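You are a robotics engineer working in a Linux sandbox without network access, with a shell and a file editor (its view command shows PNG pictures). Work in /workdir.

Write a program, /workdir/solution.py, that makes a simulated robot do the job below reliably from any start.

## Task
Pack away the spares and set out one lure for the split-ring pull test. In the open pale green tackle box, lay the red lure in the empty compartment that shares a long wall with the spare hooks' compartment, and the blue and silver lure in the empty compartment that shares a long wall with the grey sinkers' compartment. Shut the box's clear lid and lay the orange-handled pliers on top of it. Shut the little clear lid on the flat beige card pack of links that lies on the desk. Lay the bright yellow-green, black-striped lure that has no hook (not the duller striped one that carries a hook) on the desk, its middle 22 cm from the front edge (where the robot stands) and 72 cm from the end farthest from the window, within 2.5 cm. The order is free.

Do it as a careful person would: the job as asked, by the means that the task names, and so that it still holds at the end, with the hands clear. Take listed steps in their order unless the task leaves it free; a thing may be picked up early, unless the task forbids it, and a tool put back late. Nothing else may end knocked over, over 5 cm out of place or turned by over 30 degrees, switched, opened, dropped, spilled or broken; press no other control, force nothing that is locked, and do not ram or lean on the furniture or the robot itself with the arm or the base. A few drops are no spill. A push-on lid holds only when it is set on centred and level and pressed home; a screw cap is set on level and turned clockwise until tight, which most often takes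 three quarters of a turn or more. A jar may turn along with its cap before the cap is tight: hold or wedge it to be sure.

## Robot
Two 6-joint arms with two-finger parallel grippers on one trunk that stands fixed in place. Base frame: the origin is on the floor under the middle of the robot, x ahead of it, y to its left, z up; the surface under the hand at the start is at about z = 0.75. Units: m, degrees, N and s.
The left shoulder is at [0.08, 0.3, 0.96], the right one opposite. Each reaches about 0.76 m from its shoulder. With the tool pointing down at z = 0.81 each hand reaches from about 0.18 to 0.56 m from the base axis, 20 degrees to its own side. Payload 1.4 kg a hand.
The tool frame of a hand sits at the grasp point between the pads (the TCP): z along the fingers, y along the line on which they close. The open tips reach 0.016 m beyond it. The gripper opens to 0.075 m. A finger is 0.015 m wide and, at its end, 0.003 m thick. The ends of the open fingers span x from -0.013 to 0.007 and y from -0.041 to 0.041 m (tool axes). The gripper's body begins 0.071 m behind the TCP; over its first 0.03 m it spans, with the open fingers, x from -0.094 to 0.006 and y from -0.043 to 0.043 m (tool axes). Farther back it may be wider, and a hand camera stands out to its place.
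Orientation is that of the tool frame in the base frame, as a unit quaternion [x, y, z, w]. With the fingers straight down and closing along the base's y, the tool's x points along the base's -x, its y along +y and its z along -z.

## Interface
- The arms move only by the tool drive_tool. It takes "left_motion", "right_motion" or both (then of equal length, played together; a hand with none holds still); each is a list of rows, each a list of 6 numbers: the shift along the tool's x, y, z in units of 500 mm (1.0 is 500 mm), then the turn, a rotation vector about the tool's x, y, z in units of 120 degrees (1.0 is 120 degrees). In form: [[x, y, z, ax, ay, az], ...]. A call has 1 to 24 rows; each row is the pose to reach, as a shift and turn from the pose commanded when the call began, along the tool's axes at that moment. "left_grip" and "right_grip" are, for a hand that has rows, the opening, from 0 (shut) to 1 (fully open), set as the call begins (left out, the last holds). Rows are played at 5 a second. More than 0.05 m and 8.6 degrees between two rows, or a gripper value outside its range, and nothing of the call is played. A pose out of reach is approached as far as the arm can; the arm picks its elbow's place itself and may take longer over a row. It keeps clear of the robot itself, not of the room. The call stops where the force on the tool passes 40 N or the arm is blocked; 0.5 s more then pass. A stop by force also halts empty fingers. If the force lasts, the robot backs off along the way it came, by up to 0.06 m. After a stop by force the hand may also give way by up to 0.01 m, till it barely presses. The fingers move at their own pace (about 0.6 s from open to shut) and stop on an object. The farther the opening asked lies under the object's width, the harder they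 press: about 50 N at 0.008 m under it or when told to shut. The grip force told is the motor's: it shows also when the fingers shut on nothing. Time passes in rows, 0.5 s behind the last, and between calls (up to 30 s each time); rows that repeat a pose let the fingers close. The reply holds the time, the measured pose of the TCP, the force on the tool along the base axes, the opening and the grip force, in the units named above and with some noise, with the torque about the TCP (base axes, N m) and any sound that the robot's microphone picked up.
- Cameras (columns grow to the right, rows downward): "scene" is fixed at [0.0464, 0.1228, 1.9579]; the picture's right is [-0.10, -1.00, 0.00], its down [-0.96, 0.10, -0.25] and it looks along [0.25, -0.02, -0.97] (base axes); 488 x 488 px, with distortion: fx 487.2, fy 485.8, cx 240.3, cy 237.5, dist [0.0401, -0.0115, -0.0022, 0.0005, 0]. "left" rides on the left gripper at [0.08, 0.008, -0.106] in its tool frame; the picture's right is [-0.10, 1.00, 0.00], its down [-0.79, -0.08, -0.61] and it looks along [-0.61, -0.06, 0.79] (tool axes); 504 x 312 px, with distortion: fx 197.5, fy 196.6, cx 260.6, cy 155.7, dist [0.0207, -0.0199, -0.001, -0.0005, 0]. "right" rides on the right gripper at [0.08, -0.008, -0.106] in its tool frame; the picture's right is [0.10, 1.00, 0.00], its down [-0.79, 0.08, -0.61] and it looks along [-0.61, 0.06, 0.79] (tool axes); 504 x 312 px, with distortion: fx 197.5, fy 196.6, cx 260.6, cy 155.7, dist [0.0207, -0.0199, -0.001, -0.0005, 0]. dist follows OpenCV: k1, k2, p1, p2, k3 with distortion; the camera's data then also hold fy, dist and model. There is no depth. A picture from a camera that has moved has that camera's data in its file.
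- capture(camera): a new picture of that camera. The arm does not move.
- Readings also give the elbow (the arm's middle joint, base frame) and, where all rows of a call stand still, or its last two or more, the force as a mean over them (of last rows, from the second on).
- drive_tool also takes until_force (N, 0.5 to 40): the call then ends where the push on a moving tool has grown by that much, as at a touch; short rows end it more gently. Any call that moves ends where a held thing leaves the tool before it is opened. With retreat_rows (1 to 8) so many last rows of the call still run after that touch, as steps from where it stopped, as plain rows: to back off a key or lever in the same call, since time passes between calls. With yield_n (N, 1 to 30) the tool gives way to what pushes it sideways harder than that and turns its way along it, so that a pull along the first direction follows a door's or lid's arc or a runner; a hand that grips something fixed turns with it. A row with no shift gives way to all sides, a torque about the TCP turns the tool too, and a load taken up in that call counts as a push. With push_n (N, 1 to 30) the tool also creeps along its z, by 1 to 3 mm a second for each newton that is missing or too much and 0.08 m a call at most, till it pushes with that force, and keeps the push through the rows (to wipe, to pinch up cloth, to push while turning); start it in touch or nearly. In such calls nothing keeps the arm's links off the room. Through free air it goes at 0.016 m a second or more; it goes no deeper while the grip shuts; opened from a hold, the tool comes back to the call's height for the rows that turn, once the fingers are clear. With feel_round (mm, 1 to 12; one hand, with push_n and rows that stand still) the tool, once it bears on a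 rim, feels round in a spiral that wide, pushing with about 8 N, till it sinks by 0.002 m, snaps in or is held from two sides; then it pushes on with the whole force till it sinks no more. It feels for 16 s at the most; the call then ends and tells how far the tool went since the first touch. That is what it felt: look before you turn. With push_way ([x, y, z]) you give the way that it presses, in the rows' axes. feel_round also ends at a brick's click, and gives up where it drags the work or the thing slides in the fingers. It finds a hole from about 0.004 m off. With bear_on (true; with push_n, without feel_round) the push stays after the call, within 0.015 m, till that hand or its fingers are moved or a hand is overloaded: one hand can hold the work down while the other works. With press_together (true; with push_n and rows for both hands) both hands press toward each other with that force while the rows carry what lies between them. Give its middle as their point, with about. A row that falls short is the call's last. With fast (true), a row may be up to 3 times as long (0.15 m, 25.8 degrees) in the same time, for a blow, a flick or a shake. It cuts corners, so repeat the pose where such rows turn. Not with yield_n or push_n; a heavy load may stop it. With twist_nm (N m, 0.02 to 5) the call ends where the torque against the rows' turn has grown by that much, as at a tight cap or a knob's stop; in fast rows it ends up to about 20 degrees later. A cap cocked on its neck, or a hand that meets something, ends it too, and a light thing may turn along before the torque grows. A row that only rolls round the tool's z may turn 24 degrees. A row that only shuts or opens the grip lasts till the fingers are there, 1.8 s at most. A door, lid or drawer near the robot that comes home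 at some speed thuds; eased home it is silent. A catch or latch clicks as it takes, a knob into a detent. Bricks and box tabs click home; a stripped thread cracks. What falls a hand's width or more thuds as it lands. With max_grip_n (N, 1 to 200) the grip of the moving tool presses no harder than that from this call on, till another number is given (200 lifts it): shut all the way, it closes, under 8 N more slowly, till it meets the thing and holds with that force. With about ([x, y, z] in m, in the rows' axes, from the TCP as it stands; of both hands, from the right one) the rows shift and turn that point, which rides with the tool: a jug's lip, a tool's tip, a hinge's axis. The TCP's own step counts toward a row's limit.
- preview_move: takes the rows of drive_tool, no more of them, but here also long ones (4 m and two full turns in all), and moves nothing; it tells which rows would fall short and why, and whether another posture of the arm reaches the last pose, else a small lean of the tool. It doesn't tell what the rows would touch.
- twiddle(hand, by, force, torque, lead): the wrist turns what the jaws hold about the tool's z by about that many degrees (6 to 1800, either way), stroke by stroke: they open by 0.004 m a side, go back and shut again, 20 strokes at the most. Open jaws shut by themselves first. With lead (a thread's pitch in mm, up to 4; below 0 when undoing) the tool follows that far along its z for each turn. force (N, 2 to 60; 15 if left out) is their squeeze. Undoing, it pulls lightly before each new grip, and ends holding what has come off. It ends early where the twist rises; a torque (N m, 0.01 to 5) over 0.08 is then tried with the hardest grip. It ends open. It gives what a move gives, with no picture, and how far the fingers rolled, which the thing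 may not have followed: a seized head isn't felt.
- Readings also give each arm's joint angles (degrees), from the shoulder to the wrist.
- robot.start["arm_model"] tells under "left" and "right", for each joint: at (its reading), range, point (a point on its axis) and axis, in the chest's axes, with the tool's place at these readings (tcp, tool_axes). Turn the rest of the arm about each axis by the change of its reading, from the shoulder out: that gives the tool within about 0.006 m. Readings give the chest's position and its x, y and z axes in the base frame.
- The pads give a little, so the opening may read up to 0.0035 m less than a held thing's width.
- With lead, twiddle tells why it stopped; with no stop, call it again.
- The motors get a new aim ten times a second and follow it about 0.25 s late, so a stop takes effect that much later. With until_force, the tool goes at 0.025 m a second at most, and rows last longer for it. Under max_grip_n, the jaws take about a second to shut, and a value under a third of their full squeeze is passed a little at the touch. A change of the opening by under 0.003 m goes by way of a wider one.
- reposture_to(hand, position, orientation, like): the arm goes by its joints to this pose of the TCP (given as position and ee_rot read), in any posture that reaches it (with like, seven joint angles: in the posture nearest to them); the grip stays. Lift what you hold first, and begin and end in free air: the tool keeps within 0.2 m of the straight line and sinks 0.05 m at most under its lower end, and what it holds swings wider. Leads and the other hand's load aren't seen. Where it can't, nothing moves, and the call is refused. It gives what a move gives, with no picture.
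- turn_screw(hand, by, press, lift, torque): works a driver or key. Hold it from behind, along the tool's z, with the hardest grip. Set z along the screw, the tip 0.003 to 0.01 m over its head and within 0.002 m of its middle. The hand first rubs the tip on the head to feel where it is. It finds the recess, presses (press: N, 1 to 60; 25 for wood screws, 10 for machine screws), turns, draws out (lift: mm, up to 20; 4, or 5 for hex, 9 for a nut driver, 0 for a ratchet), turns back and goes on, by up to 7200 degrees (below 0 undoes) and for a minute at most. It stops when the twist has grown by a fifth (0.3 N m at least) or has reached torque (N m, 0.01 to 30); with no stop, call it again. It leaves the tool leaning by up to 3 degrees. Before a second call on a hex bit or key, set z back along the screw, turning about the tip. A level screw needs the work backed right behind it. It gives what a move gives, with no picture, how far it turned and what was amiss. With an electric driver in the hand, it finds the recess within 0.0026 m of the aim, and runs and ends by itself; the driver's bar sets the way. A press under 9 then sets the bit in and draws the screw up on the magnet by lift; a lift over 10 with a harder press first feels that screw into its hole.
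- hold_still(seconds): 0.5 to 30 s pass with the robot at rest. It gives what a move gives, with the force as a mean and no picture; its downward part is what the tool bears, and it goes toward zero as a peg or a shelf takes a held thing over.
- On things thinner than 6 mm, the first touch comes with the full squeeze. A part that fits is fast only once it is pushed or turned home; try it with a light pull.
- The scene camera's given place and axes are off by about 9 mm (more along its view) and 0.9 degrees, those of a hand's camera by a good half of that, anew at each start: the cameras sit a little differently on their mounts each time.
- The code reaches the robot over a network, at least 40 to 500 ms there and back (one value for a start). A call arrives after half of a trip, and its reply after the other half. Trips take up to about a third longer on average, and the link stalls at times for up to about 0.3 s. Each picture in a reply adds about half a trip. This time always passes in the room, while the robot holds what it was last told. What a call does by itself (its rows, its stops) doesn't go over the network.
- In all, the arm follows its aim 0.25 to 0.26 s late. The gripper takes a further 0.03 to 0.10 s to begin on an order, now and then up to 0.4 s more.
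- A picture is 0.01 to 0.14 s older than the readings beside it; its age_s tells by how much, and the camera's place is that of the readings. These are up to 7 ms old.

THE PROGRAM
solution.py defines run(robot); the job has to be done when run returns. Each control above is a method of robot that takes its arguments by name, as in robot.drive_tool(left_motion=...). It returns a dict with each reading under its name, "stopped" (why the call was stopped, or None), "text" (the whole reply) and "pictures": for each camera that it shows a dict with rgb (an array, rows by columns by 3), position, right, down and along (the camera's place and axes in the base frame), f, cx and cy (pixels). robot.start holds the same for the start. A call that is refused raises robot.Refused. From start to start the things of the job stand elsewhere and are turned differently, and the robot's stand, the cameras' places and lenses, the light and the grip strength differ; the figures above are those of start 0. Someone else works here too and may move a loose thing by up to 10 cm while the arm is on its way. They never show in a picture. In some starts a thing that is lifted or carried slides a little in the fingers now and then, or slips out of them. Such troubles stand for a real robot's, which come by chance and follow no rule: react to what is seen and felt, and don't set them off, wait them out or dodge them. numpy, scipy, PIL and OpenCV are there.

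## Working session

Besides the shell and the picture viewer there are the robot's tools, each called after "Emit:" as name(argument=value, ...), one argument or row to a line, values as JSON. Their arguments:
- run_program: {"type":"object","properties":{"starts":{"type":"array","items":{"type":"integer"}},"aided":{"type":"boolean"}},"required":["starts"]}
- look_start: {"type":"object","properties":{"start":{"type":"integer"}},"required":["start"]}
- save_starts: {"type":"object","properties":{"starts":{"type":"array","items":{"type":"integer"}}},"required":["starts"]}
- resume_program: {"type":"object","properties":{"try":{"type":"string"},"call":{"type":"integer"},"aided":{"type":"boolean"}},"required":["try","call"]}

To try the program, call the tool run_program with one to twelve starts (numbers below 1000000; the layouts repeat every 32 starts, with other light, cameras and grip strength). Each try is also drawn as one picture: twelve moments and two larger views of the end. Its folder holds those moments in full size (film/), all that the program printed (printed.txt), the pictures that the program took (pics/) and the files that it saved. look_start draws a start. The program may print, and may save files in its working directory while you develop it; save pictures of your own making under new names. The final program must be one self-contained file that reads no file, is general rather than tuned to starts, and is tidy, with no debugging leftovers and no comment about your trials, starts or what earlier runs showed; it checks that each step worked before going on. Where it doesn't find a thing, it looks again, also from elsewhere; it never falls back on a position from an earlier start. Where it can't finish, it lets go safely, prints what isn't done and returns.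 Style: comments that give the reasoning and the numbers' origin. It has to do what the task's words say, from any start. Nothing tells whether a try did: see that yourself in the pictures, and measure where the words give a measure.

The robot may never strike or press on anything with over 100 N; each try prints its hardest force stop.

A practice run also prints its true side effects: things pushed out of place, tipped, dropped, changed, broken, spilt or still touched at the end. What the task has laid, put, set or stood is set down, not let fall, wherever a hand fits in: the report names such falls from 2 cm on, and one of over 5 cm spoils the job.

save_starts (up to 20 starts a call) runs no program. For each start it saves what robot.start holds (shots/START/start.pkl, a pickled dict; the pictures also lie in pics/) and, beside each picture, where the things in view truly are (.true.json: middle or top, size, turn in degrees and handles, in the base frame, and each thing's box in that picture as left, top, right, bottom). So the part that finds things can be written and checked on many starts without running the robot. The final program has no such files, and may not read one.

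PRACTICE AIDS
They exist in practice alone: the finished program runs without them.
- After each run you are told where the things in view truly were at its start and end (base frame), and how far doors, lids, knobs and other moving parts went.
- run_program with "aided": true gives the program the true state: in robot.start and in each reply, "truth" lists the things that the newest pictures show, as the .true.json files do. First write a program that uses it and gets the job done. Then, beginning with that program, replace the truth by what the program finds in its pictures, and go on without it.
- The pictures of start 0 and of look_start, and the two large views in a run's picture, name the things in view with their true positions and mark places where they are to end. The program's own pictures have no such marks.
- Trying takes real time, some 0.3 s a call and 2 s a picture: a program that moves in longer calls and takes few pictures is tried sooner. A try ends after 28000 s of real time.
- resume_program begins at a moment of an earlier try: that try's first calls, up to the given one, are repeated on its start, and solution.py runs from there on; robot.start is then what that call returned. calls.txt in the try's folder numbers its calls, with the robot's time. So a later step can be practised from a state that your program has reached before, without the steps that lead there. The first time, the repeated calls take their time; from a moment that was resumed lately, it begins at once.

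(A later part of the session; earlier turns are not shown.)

View /workdir/runs/019_start40/film.png

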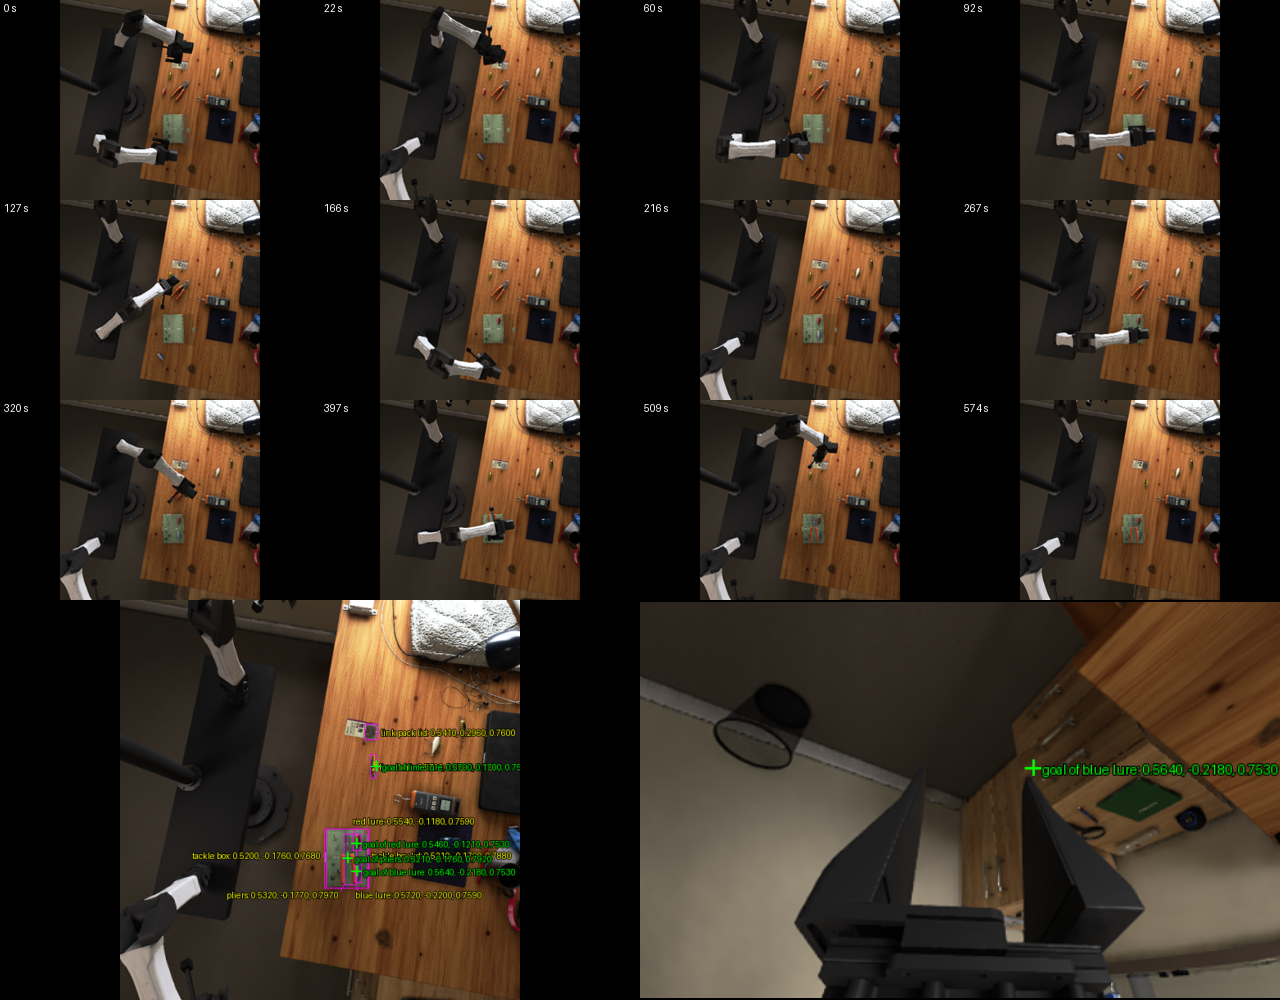

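```bash
cd /workdir && python - <<'EOF'
from PIL import Image
fs=['138_right','162_right','169_right','141_right']
W=Image.new('RGB',(1008,624))
for i,f in enumerate(fs): W.paste(Image.open('runs/019_start40/pics/'+f+'.png'),(504*(i%2),312*(i//2)))
W.save('v/a.png')
EOF
```

```text
(no output)
```

View /workdir/v/a.png

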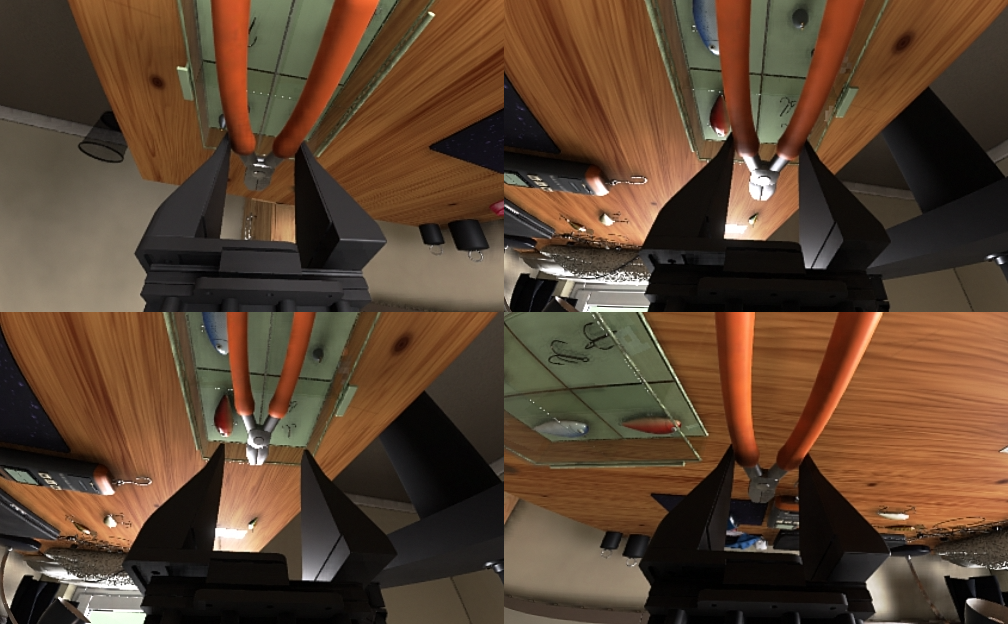

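Emit:
run_program(
  starts=[43,44,45,46,47,48],
)

```text
start 43: the program ran to its end; ended at 429 s after 129 calls; force stops 0; side effects: none; picture: runs/020_start43/film.png
truly, at the start (base frame, m): red lure middle [0.36, 0.068, 0.756], turned -64.0 degrees; back left tackle box compartment top [0.438, -0.085, 0.753], turned -41.0 degrees; blue lure middle [0.395, -0.329, 0.756], turned -147.0 degrees; back right tackle box compartment top [0.511, -0.15, 0.753], turned -41.0 degrees; tackle box lid middle [0.504, -0.084, 0.858], turned to 95.0 degrees (shut 0.0, open 115.0); link pack lid middle [0.46, 0.297, 0.782], turned to 100.0 degrees (shut 0.0, open 170.0); pliers middle [0.524, 0.095, 0.758], turned -33.0 degrees; tackle box middle [0.451, -0.144, 0.768], turned -41.0 degrees; lime lure middle [0.397, 0.171, 0.756], turned -90.0 degrees; desk front top [0.435, 0.07, 0.75], turned -90.0 degrees; small link pack middle [0.45, 0.3, 0.754], turned -90.0 degrees; large sinker middle [0.475, -0.227, 0.765], turned -41.0 degrees; small sinker middle [0.441, -0.193, 0.762], turned -41.0 degrees; middle sinker middle [0.473, -0.195, 0.764], turned -41.0 degrees; treble hook middle [0.407, -0.141, 0.76], turned -61.0 degrees; treble hook middle [0.374, -0.126, 0.76], turned -31.0 degrees
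truly, at the end (base frame, m): red lure middle [0.44, -0.076, 0.759], turned -49.0 degrees; blue lure middle [0.525, -0.147, 0.759], turned 138.0 degrees; back right tackle box compartment top [0.513, -0.149, 0.753], turned -41.0 degrees; tackle box lid middle [0.453, -0.144, 0.788], turned to -0.0 degrees (shut 0.0, open 115.0); link pack lid middle [0.492, 0.296, 0.76], turned to -0.0 degrees (shut 0.0, open 170.0); pliers middle [0.441, -0.14, 0.797], turned -45.0 degrees; tackle box middle [0.453, -0.144, 0.768], turned -41.0 degrees; lime lure middle [0.525, 0.172, 0.756], turned 88.0 degrees; desk front top [0.435, 0.07, 0.75], turned -90.0 degrees; laptop charger middle [0.375, 0.89, 0.8], turned -90.0 degrees; small link pack middle [0.456, 0.3, 0.754], turned -91.0 degrees
truly, parts that move: tackle box lid turns from 0 (shut) to 115 (open) degrees: 95 at the start, -0 to 95.2 on the way, -0 at the end; link pack lid turns from 0 (shut) to 170 (open) degrees: 100 at the start, -0 to 100 on the way, -0 at the end; tackle box catch turns from 0 (shut) to 30 (open) degrees: -0 at the start, -0 to 0.9 on the way, -0 at the end; scale hook turns from -100 (shut) to 100 (open) degrees: -0.1 at the start, -0.1 to -0.1 on the way, -0.1 at the end; battery lid turns from 0 (shut) to 120 (open) degrees: -0 at the start, -0 to -0 on the way, -0 at the end; scale power button slides from 0 (shut) to 2 (open) mm: -0 at the start, -0 to -0 on the way, -0 at the end; link pack catch turns from 0 (shut) to 30 (open) degrees: -0 at the start, -0 to -0 on the way, -0 at the end; scale unit button slides from 0 (shut) to 2 (open) mm: -0 at the start, -0 to -0 on the way, -0 at the end

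start 44: the program ran to its end; ended at 412 s after 131 calls; force stops 0; side effects: none; picture: runs/020_start44/film.png
truly, at the start (base frame, m): red lure middle [0.32, 0.111, 0.756], turned 17.0 degrees; back left tackle box compartment top [0.344, -0.036, 0.753], turned 15.0 degrees; blue lure middle [0.339, -0.304, 0.756], turned -147.0 degrees; back right tackle box compartment top [0.439, -0.01, 0.753], turned 15.0 degrees; tackle box lid middle [0.38, 0.02, 0.858], turned to 95.0 degrees (shut 0.0, open 115.0); link pack lid middle [0.41, 0.347, 0.782], turned to 100.0 degrees (shut 0.0, open 170.0); pliers middle [0.487, 0.177, 0.758], turned 97.0 degrees; tackle box middle [0.4, -0.057, 0.768], turned 15.0 degrees; lime lure middle [0.357, 0.226, 0.756], turned -90.0 degrees; desk front top [0.385, 0.12, 0.75], turned -90.0 degrees; link pack catch middle [0.41, 0.347, 0.801], turned to -0.0 degrees (shut 0.0, open 30.0); small link pack middle [0.4, 0.35, 0.754], turned -90.0 degrees; treble hook middle [0.343, -0.111, 0.76], turned 25.0 degrees; treble hook middle [0.373, -0.093, 0.76], turned -5.0 degrees; small sinker middle [0.436, -0.093, 0.762], turned 15.0 degrees; large sinker middle [0.482, -0.084, 0.765], turned 15.0 degrees
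truly, at the end (base frame, m): red lure middle [0.337, -0.025, 0.759], turned 14.0 degrees; back left tackle box compartment top [0.343, -0.035, 0.753], turned 15.0 degrees; blue lure middle [0.435, -0.005, 0.759], turned -164.0 degrees; back right tackle box compartment top [0.437, -0.01, 0.753], turned 15.0 degrees; tackle box lid middle [0.399, -0.056, 0.788], turned to -0.0 degrees (shut 0.0, open 115.0); link pack lid middle [0.44, 0.347, 0.76], turned to -0.0 degrees (shut 0.0, open 170.0); pliers middle [0.395, -0.044, 0.797], turned -161.0 degrees; tackle box middle [0.399, -0.056, 0.768], turned 15.0 degrees; lime lure middle [0.469, 0.229, 0.756], turned 89.0 degrees; desk front top [0.385, 0.12, 0.75], turned -90.0 degrees; small link pack middle [0.404, 0.351, 0.754], turned -90.0 degrees; laptop charger middle [0.325, 0.94, 0.8], turned -90.0 degrees
truly, parts that move: tackle box lid turns from 0 (shut) to 115 (open) degrees: 95 at the start, -0 to 95.2 on the way, -0 at the end; link pack lid turns from 0 (shut) to 170 (open) degrees: 100 at the start, -0 to 100 on the way, -0 at the end; link pack catch turns from 0 (shut) to 30 (open) degrees: -0 at the start, -0 to -0 on the way, -0 at the end; tackle box catch turns from 0 (shut) to 30 (open) degrees: -0 at the start, -0 to 3.6 on the way, -0 at the end; scale hook turns from -100 (shut) to 100 (open) degrees: -0.1 at the start, -0.1 to -0.1 on the way, -0.1 at the end; battery lid turns from 0 (shut) to 120 (open) degrees: -0 at the start, -0 to -0 on the way, -0 at the end; scale power button slides from 0 (shut) to 2 (open) mm: -0 at the start, -0 to -0 on the way, -0 at the end; scale zero button slides from 0 (shut) to 2 (open) mm: -0 at the start, -0 to -0 on the way, -0 at the end

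start 45: the program ran to its end; ended at 404 s after 127 calls; force stops 0; side effects: none; picture: runs/020_start45/film.png
truly, at the start (base frame, m): red lure middle [0.292, 0.021, 0.756], turned 51.0 degrees; back left tackle box compartment top [0.405, -0.13, 0.753], turned -82.0 degrees; blue lure middle [0.345, -0.407, 0.756], turned 38.0 degrees; back right tackle box compartment top [0.418, -0.227, 0.753], turned -82.0 degrees; tackle box lid middle [0.456, -0.172, 0.858], turned to 95.0 degrees (shut 0.0, open 115.0); link pack lid middle [0.41, 0.247, 0.782], turned to 100.0 degrees (shut 0.0, open 170.0); pliers middle [0.475, 0.11, 0.758], turned 165.0 degrees; tackle box middle [0.377, -0.183, 0.768], turned -82.0 degrees; lime lure middle [0.336, 0.129, 0.756], turned -90.0 degrees; desk front top [0.385, 0.02, 0.75], turned -90.0 degrees; link pack catch middle [0.41, 0.247, 0.801], turned to -0.0 degrees (shut 0.0, open 30.0); large sinker middle [0.34, -0.261, 0.765], turned -82.0 degrees; small link pack middle [0.4, 0.25, 0.754], turned -90.0 degrees; middle sinker middle [0.36, -0.236, 0.764], turned -82.0 degrees; small sinker middle [0.337, -0.214, 0.762], turned -82.0 degrees; treble hook middle [0.345, -0.152, 0.76], turned -102.0 degrees
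truly, at the end (base frame, m): red lure middle [0.416, -0.129, 0.759], turned -87.0 degrees; back left tackle box compartment top [0.407, -0.13, 0.753], turned -82.0 degrees; blue lure middle [0.428, -0.228, 0.759], turned -90.0 degrees; back right tackle box compartment top [0.42, -0.227, 0.753], turned -82.0 degrees; tackle box lid middle [0.379, -0.183, 0.788], turned to -0.0 degrees (shut 0.0, open 115.0); link pack lid middle [0.442, 0.246, 0.76], turned to -0.0 degrees (shut 0.0, open 170.0); pliers middle [0.385, -0.177, 0.797], turned 105.0 degrees; tackle box middle [0.379, -0.183, 0.768], turned -82.0 degrees; lime lure middle [0.469, 0.118, 0.756], turned -89.0 degrees; desk front top [0.385, 0.02, 0.75], turned -90.0 degrees; small link pack middle [0.406, 0.25, 0.754], turned -91.0 degrees
truly, parts that move: tackle box lid turns from 0 (shut) to 115 (open) degrees: 95 at the start, -0 to 115 on the way, -0 at the end; link pack lid turns from 0 (shut) to 170 (open) degrees: 100 at the start, -0 to 100 on the way, -0 at the end; link pack catch turns from 0 (shut) to 30 (open) degrees: -0 at the start, -0 to 2.9 on the way, -0 at the end; tackle box catch turns from 0 (shut) to 30 (open) degrees: -0 at the start, -0 to -0 on the way, -0 at the end; scale hook turns from -100 (shut) to 100 (open) degrees: -0.1 at the start, -0.1 to -0.1 on the way, -0.1 at the end; battery lid turns from 0 (shut) to 120 (open) degrees: -0 at the start, -0 to -0 on the way, -0 at the end; scale power button slides from 0 (shut) to 2 (open) mm: -0 at the start, -0 to -0 on the way, -0 at the end; scale unit button slides from 0 (shut) to 2 (open) mm: -0 at the start, -0 to -0 on the way, -0 at the end

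start 46: the program ran to its end; ended at 332 s after 120 calls; force stops 0; side effects: none; picture: runs/020_start46/film.png
truly, at the start (base frame, m): red lure middle [0.383, 0.07, 0.756], turned 0.0 degrees; back left tackle box compartment top [0.47, -0.109, 0.753], turned -118.0 degrees; blue lure middle [0.388, -0.324, 0.756], turned -148.0 degrees; back right tackle box compartment top [0.424, -0.195, 0.753], turned -118.0 degrees; tackle box lid middle [0.486, -0.173, 0.858], turned to 95.0 degrees (shut 0.0, open 115.0); link pack lid middle [0.46, 0.297, 0.782], turned to 100.0 degrees (shut 0.0, open 170.0); pliers middle [0.531, 0.109, 0.758], turned -87.0 degrees; tackle box middle [0.416, -0.136, 0.768], turned -118.0 degrees; lime lure middle [0.38, 0.186, 0.756], turned -90.0 degrees; desk front top [0.435, 0.07, 0.75], turned -90.0 degrees; small link pack middle [0.45, 0.3, 0.754], turned -90.0 degrees; large sinker middle [0.341, -0.177, 0.765], turned -118.0 degrees; middle sinker middle [0.372, -0.168, 0.764], turned -118.0 degrees; small sinker middle [0.366, -0.137, 0.762], turned -118.0 degrees; tackle box catch middle [0.484, -0.171, 0.931], turned to -0.0 degrees (shut 0.0, open 30.0); treble hook middle [0.408, -0.092, 0.76], turned -138.0 degrees
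truly, at the end (base frame, m): red lure middle [0.472, -0.108, 0.759], turned 65.0 degrees; back left tackle box compartment top [0.468, -0.107, 0.753], turned -118.0 degrees; blue lure middle [0.432, -0.198, 0.759], turned -100.0 degrees; back right tackle box compartment top [0.422, -0.193, 0.753], turned -118.0 degrees; tackle box lid middle [0.414, -0.134, 0.788], turned to -0.0 degrees (shut 0.0, open 115.0); link pack lid middle [0.493, 0.297, 0.76], turned to -0.0 degrees (shut 0.0, open 170.0); pliers middle [0.413, -0.13, 0.797], turned -117.0 degrees; tackle box middle [0.414, -0.134, 0.768], turned -118.0 degrees; lime lure middle [0.524, 0.171, 0.756], turned -89.0 degrees; desk front top [0.435, 0.07, 0.75], turned -90.0 degrees
truly, parts that move: tackle box lid turns from 0 (shut) to 115 (open) degrees: 95 at the start, -0 to 95.2 on the way, -0 at the end; link pack lid turns from 0 (shut) to 170 (open) degrees: 100 at the start, -0 to 100 on the way, -0 at the end; tackle box catch turns from 0 (shut) to 30 (open) degrees: -0 at the start, -0 to 6.9 on the way, -0 at the end; scale hook turns from -100 (shut) to 100 (open) degrees: -0.1 at the start, -0.1 to -0.1 on the way, -0.1 at the end; battery lid turns from 0 (shut) to 120 (open) degrees: -0 at the start, -0 to -0 on the way, -0 at the end; scale power button slides from 0 (shut) to 2 (open) mm: -0 at the start, -0 to -0 on the way, -0 at the end; scale zero button slides from 0 (shut) to 2 (open) mm: -0 at the start, -0 to -0 on the way, -0 at the end; link pack catch turns from 0 (shut) to 30 (open) degrees: -0 at the start, -0 to -0 on the way, -0 at the end

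start 47: the program ran to its end; ended at 487 s after 145 calls; force stops 0; side effects: none; picture: runs/020_start47/film.png
truly, at the start (base frame, m): red lure middle [0.417, 0.041, 0.756], turned 33.0 degrees; back left tackle box compartment top [0.523, -0.13, 0.753], turned -94.0 degrees; blue lure middle [0.426, -0.361, 0.756], turned -164.0 degrees; back right tackle box compartment top [0.517, -0.228, 0.753], turned -94.0 degrees; tackle box lid middle [0.564, -0.182, 0.858], turned to 95.0 degrees (shut 0.0, open 115.0); link pack lid middle [0.51, 0.247, 0.782], turned to 100.0 degrees (shut 0.0, open 170.0); pliers middle [0.553, 0.081, 0.758], turned -68.0 degrees; tackle box middle [0.485, -0.177, 0.768], turned -94.0 degrees; lime lure middle [0.443, 0.153, 0.756], turned -90.0 degrees; desk front top [0.485, 0.02, 0.75], turned -90.0 degrees; large sinker middle [0.433, -0.246, 0.765], turned -94.0 degrees; middle sinker middle [0.458, -0.225, 0.764], turned -94.0 degrees; small sinker middle [0.439, -0.199, 0.762], turned -94.0 degrees; small link pack middle [0.5, 0.25, 0.754], turned -90.0 degrees; tackle box catch middle [0.562, -0.182, 0.931], turned to -0.0 degrees (shut 0.0, open 30.0); treble hook middle [0.46, -0.14, 0.76], turned -114.0 degrees
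truly, at the end (base frame, m): red lure middle [0.527, -0.127, 0.759], turned 83.0 degrees; blue lure middle [0.526, -0.232, 0.759], turned -77.0 degrees; back right tackle box compartment top [0.516, -0.228, 0.753], turned -93.0 degrees; tackle box lid middle [0.485, -0.177, 0.788], turned to -0.0 degrees (shut 0.0, open 115.0); link pack lid middle [0.542, 0.247, 0.76], turned to -0.0 degrees (shut 0.0, open 170.0); pliers middle [0.468, -0.171, 0.797], turned -100.0 degrees; tackle box middle [0.484, -0.177, 0.768], turned -93.0 degrees; lime lure middle [0.572, 0.117, 0.756], turned -97.0 degrees; desk front top [0.485, 0.02, 0.75], turned -90.0 degrees
truly, parts that move: tackle box lid turns from 0 (shut) to 115 (open) degrees: 95 at the start, -0 to 115 on the way, -0 at the end; link pack lid turns from 0 (shut) to 170 (open) degrees: 100 at the start, -0 to 100 on the way, -0 at the end; tackle box catch turns from 0 (shut) to 30 (open) degrees: -0 at the start, -0 to -0 on the way, -0 at the end; scale hook turns from -100 (shut) to 100 (open) degrees: -0.1 at the start, -0.1 to -0.1 on the way, -0.1 at the end; battery lid turns from 0 (shut) to 120 (open) degrees: -0 at the start, -0 to -0 on the way, -0 at the end; scale power button slides from 0 (shut) to 2 (open) mm: -0 at the start, -0 to -0 on the way, -0 at the end; scale zero button slides from 0 (shut) to 2 (open) mm: -0 at the start, -0 to -0 on the way, -0 at the end; link pack catch turns from 0 (shut) to 30 (open) degrees: -0 at the start, -0 to -0 on the way, -0 at the end
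Trouble: the pair of pliers slipped out of the fingers.

start 48: the program ran to its end; ended at 510 s after 140 calls; force stops 0; side effects: none; picture: runs/020_start48/film.png
truly, at the start (base frame, m): red lure middle [0.36, 0.0, 0.756], turned -69.0 degrees; back left tackle box compartment top [0.484, -0.131, 0.753], turned -90.0 degrees; blue lure middle [0.402, -0.385, 0.756], turned 94.0 degrees; back right tackle box compartment top [0.484, -0.229, 0.753], turned -90.0 degrees; tackle box lid middle [0.528, -0.18, 0.858], turned to 95.0 degrees (shut 0.0, open 115.0); link pack lid middle [0.46, 0.247, 0.782], turned to 100.0 degrees (shut 0.0, open 170.0); pliers middle [0.534, 0.025, 0.758], turned -112.0 degrees; tackle box middle [0.449, -0.18, 0.768], turned -90.0 degrees; lime lure middle [0.373, 0.15, 0.756], turned -90.0 degrees; desk front top [0.435, 0.02, 0.75], turned -90.0 degrees; large sinker middle [0.402, -0.252, 0.765], turned -90.0 degrees; middle sinker middle [0.425, -0.23, 0.764], turned -90.0 degrees; small link pack middle [0.45, 0.25, 0.754], turned -90.0 degrees; small sinker middle [0.405, -0.205, 0.762], turned -90.0 degrees; tackle box catch middle [0.526, -0.18, 0.931], turned to -0.0 degrees (shut 0.0, open 30.0); treble hook middle [0.421, -0.145, 0.76], turned -110.0 degrees
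truly, at the end (base frame, m): red lure middle [0.49, -0.133, 0.759], turned -91.0 degrees; back left tackle box compartment top [0.484, -0.136, 0.753], turned -90.0 degrees; blue lure middle [0.493, -0.234, 0.759], turned -87.0 degrees; back right tackle box compartment top [0.483, -0.234, 0.753], turned -90.0 degrees; tackle box lid middle [0.449, -0.185, 0.788], turned to -0.0 degrees (shut 0.0, open 115.0); link pack lid middle [0.492, 0.246, 0.76], turned to -0.0 degrees (shut 0.0, open 170.0); pliers middle [0.443, -0.178, 0.797], turned -92.0 degrees; tackle box middle [0.449, -0.185, 0.768], turned -90.0 degrees; lime lure middle [0.516, 0.123, 0.756], turned -90.0 degrees; desk front top [0.435, 0.02, 0.75], turned -90.0 degrees; large sinker middle [0.401, -0.256, 0.765], turned -90.0 degrees
truly, parts that move: tackle box lid turns from 0 (shut) to 115 (open) degrees: 95 at the start, -0 to 115 on the way, -0 at the end; link pack lid turns from 0 (shut) to 170 (open) degrees: 100 at the start, -0 to 100 on the way, -0 at the end; tackle box catch turns from 0 (shut) to 30 (open) degrees: -0 at the start, -0 to 6.3 on the way, -0 at the end; scale hook turns from -100 (shut) to 100 (open) degrees: -0.1 at the start, -0.1 to -0.1 on the way, -0.1 at the end; battery lid turns from 0 (shut) to 120 (open) degrees: -0 at the start, -0 to -0 on the way, -0 at the end; scale unit button slides from 0 (shut) to 2 (open) mm: -0 at the start, -0 to -0 on the way, -0 at the end; scale zero button slides from 0 (shut) to 2 (open) mm: -0 at the start, -0 to -0 on the way, -0 at the end; scale power button slides from 0 (shut) to 2 (open) mm: -0 at the start, -0 to -0 on the way, -0 at the end
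Trouble: the pair of pliers slipped out of the fingers.
```

```bash
cd /workdir && for s in 47 48; do ls runs/020_start$s/pics/*.png | xargs -n1 basename | sed 's/.png//' | tail -28 | tr '\n' ' '; echo; sed -n '78,112p' runs/020_start$s/calls.txt | awk '{printf "%s@%s:%s ",$1,$2,substr($4,1,4)}'; echo; done
```

```text
054_right 063_right 071_right 074_right 076_right 085_right 092_right 094_scene 095_scene 099_right 100_scene 108_scene 110_right 114_left 116_left 126_scene 128_left 131_left 139_left 140_scene 146_left 149_left 153_left 160_left 162_left 170_left 177_left 180_scene 
78@260.6:driv 79@262.9:driv 80@266.1:driv 81@270.4:driv 82@271.0:capt 83@281.7:driv 84@282.2:capt 85@294.4:driv 86@299.6:driv 87@300.1:capt 88@305.9:driv 89@306.4:capt 90@311.4:driv 91@313.4:driv 92@317.2:driv 93@318.8:driv 94@321.9:driv 95@324.4:hold 96@329.7:driv 97@330.2:capt 98@345.3:driv 99@345.8:capt 100@350.2:driv 101@350.8:capt 102@355.6:driv 103@357.7:driv 104@361.1:driv 105@362.6:driv 106@366.2:driv 107@371.4:driv 108@372.0:capt 109@374.9:capt 110@378.1:driv 111@380.1:driv 112@382.0:driv 
041_right 051_right 058_right 062_right 069_right 071_right 081_right 088_right 091_scene 092_scene 096_right 097_scene 104_scene 108_right 110_right 121_scene 124_right 126_right 134_right 141_right 143_scene 146_left 149_left 155_left 157_left 165_left 171_left 173_scene 
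78@256.4:driv 79@260.3:driv 80@260.4:capt 81@286.2:driv 82@289.7:driv 83@289.8:capt 84@300.2:driv 85@300.3:capt 86@309.8:driv 87@311.5:driv 88@314.6:driv 89@315.9:driv 90@319.4:driv 91@321.6:hold 92@325.0:driv 93@328.5:driv 94@328.6:capt 95@350.4:driv 96@350.6:capt 97@362.3:driv 98@362.4:capt 99@372.4:driv 100@374.1:driv 101@377.7:driv 102@379.1:driv 103@381.9:driv 104@385.6:driv 105@385.8:capt 106@389.4:driv 107@391.3:driv 108@393.0:driv 109@394.4:driv 110@397.1:driv 111@397.3:capt 112@410.0:driv 
```

View /workdir/runs/020_start47/film.png

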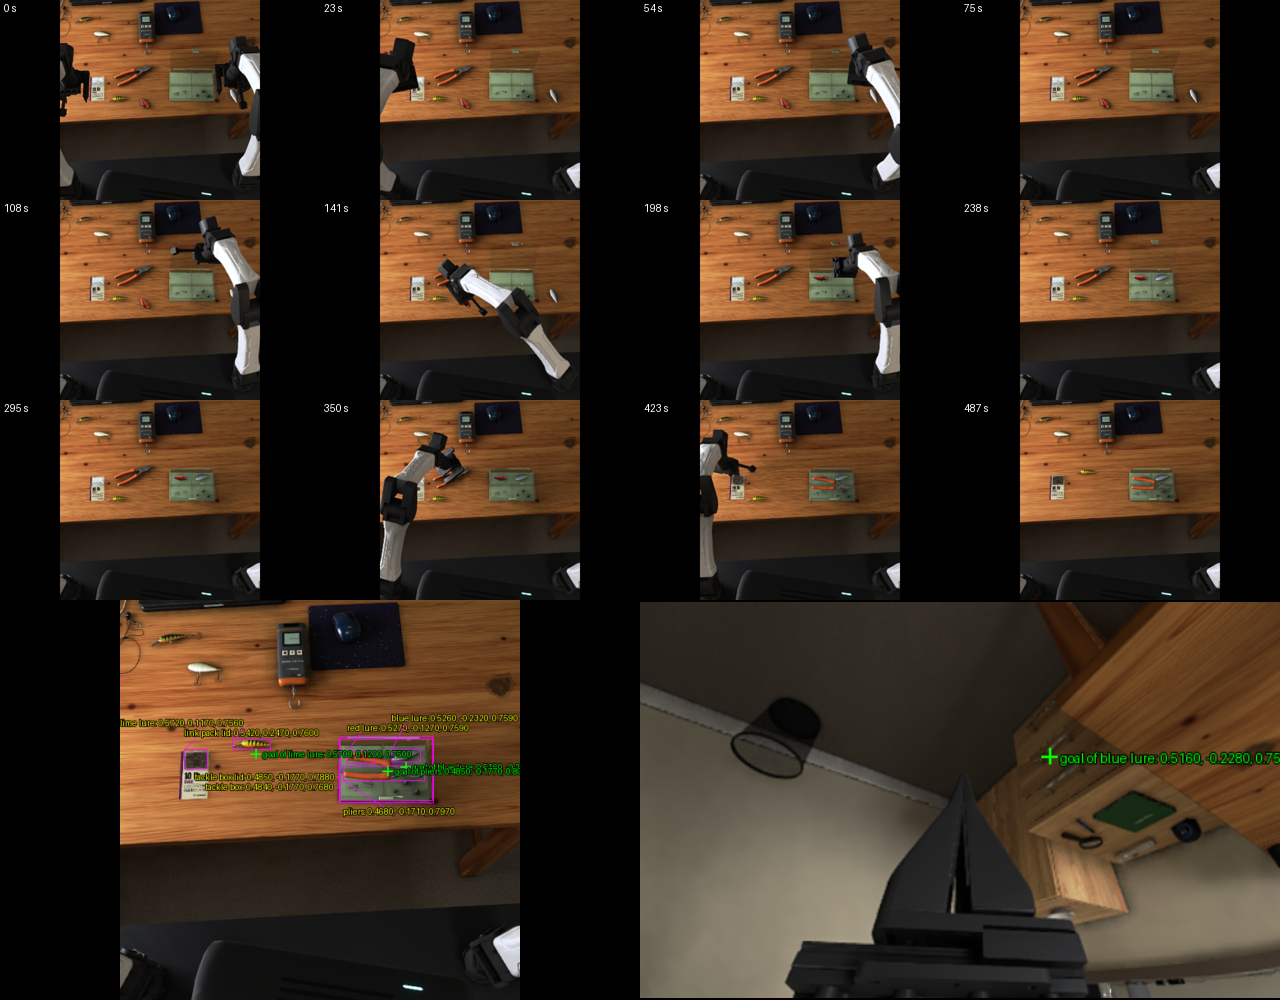

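```bash
cd /workdir && python - <<'EOF'
from PIL import Image
fs=['47/pics/116_left','47/pics/128_left','47/pics/139_left','48/pics/110_right','48/pics/124_right','48/pics/134_right']
W=Image.new('RGB',(1512,624))
for i,f in enumerate(fs): W.paste(Image.open('runs/020_start'+f+'.png'),(504*(i%3),312*(i//3)))
W.save('v/a.png')
EOF
```

```text
(no output)
```

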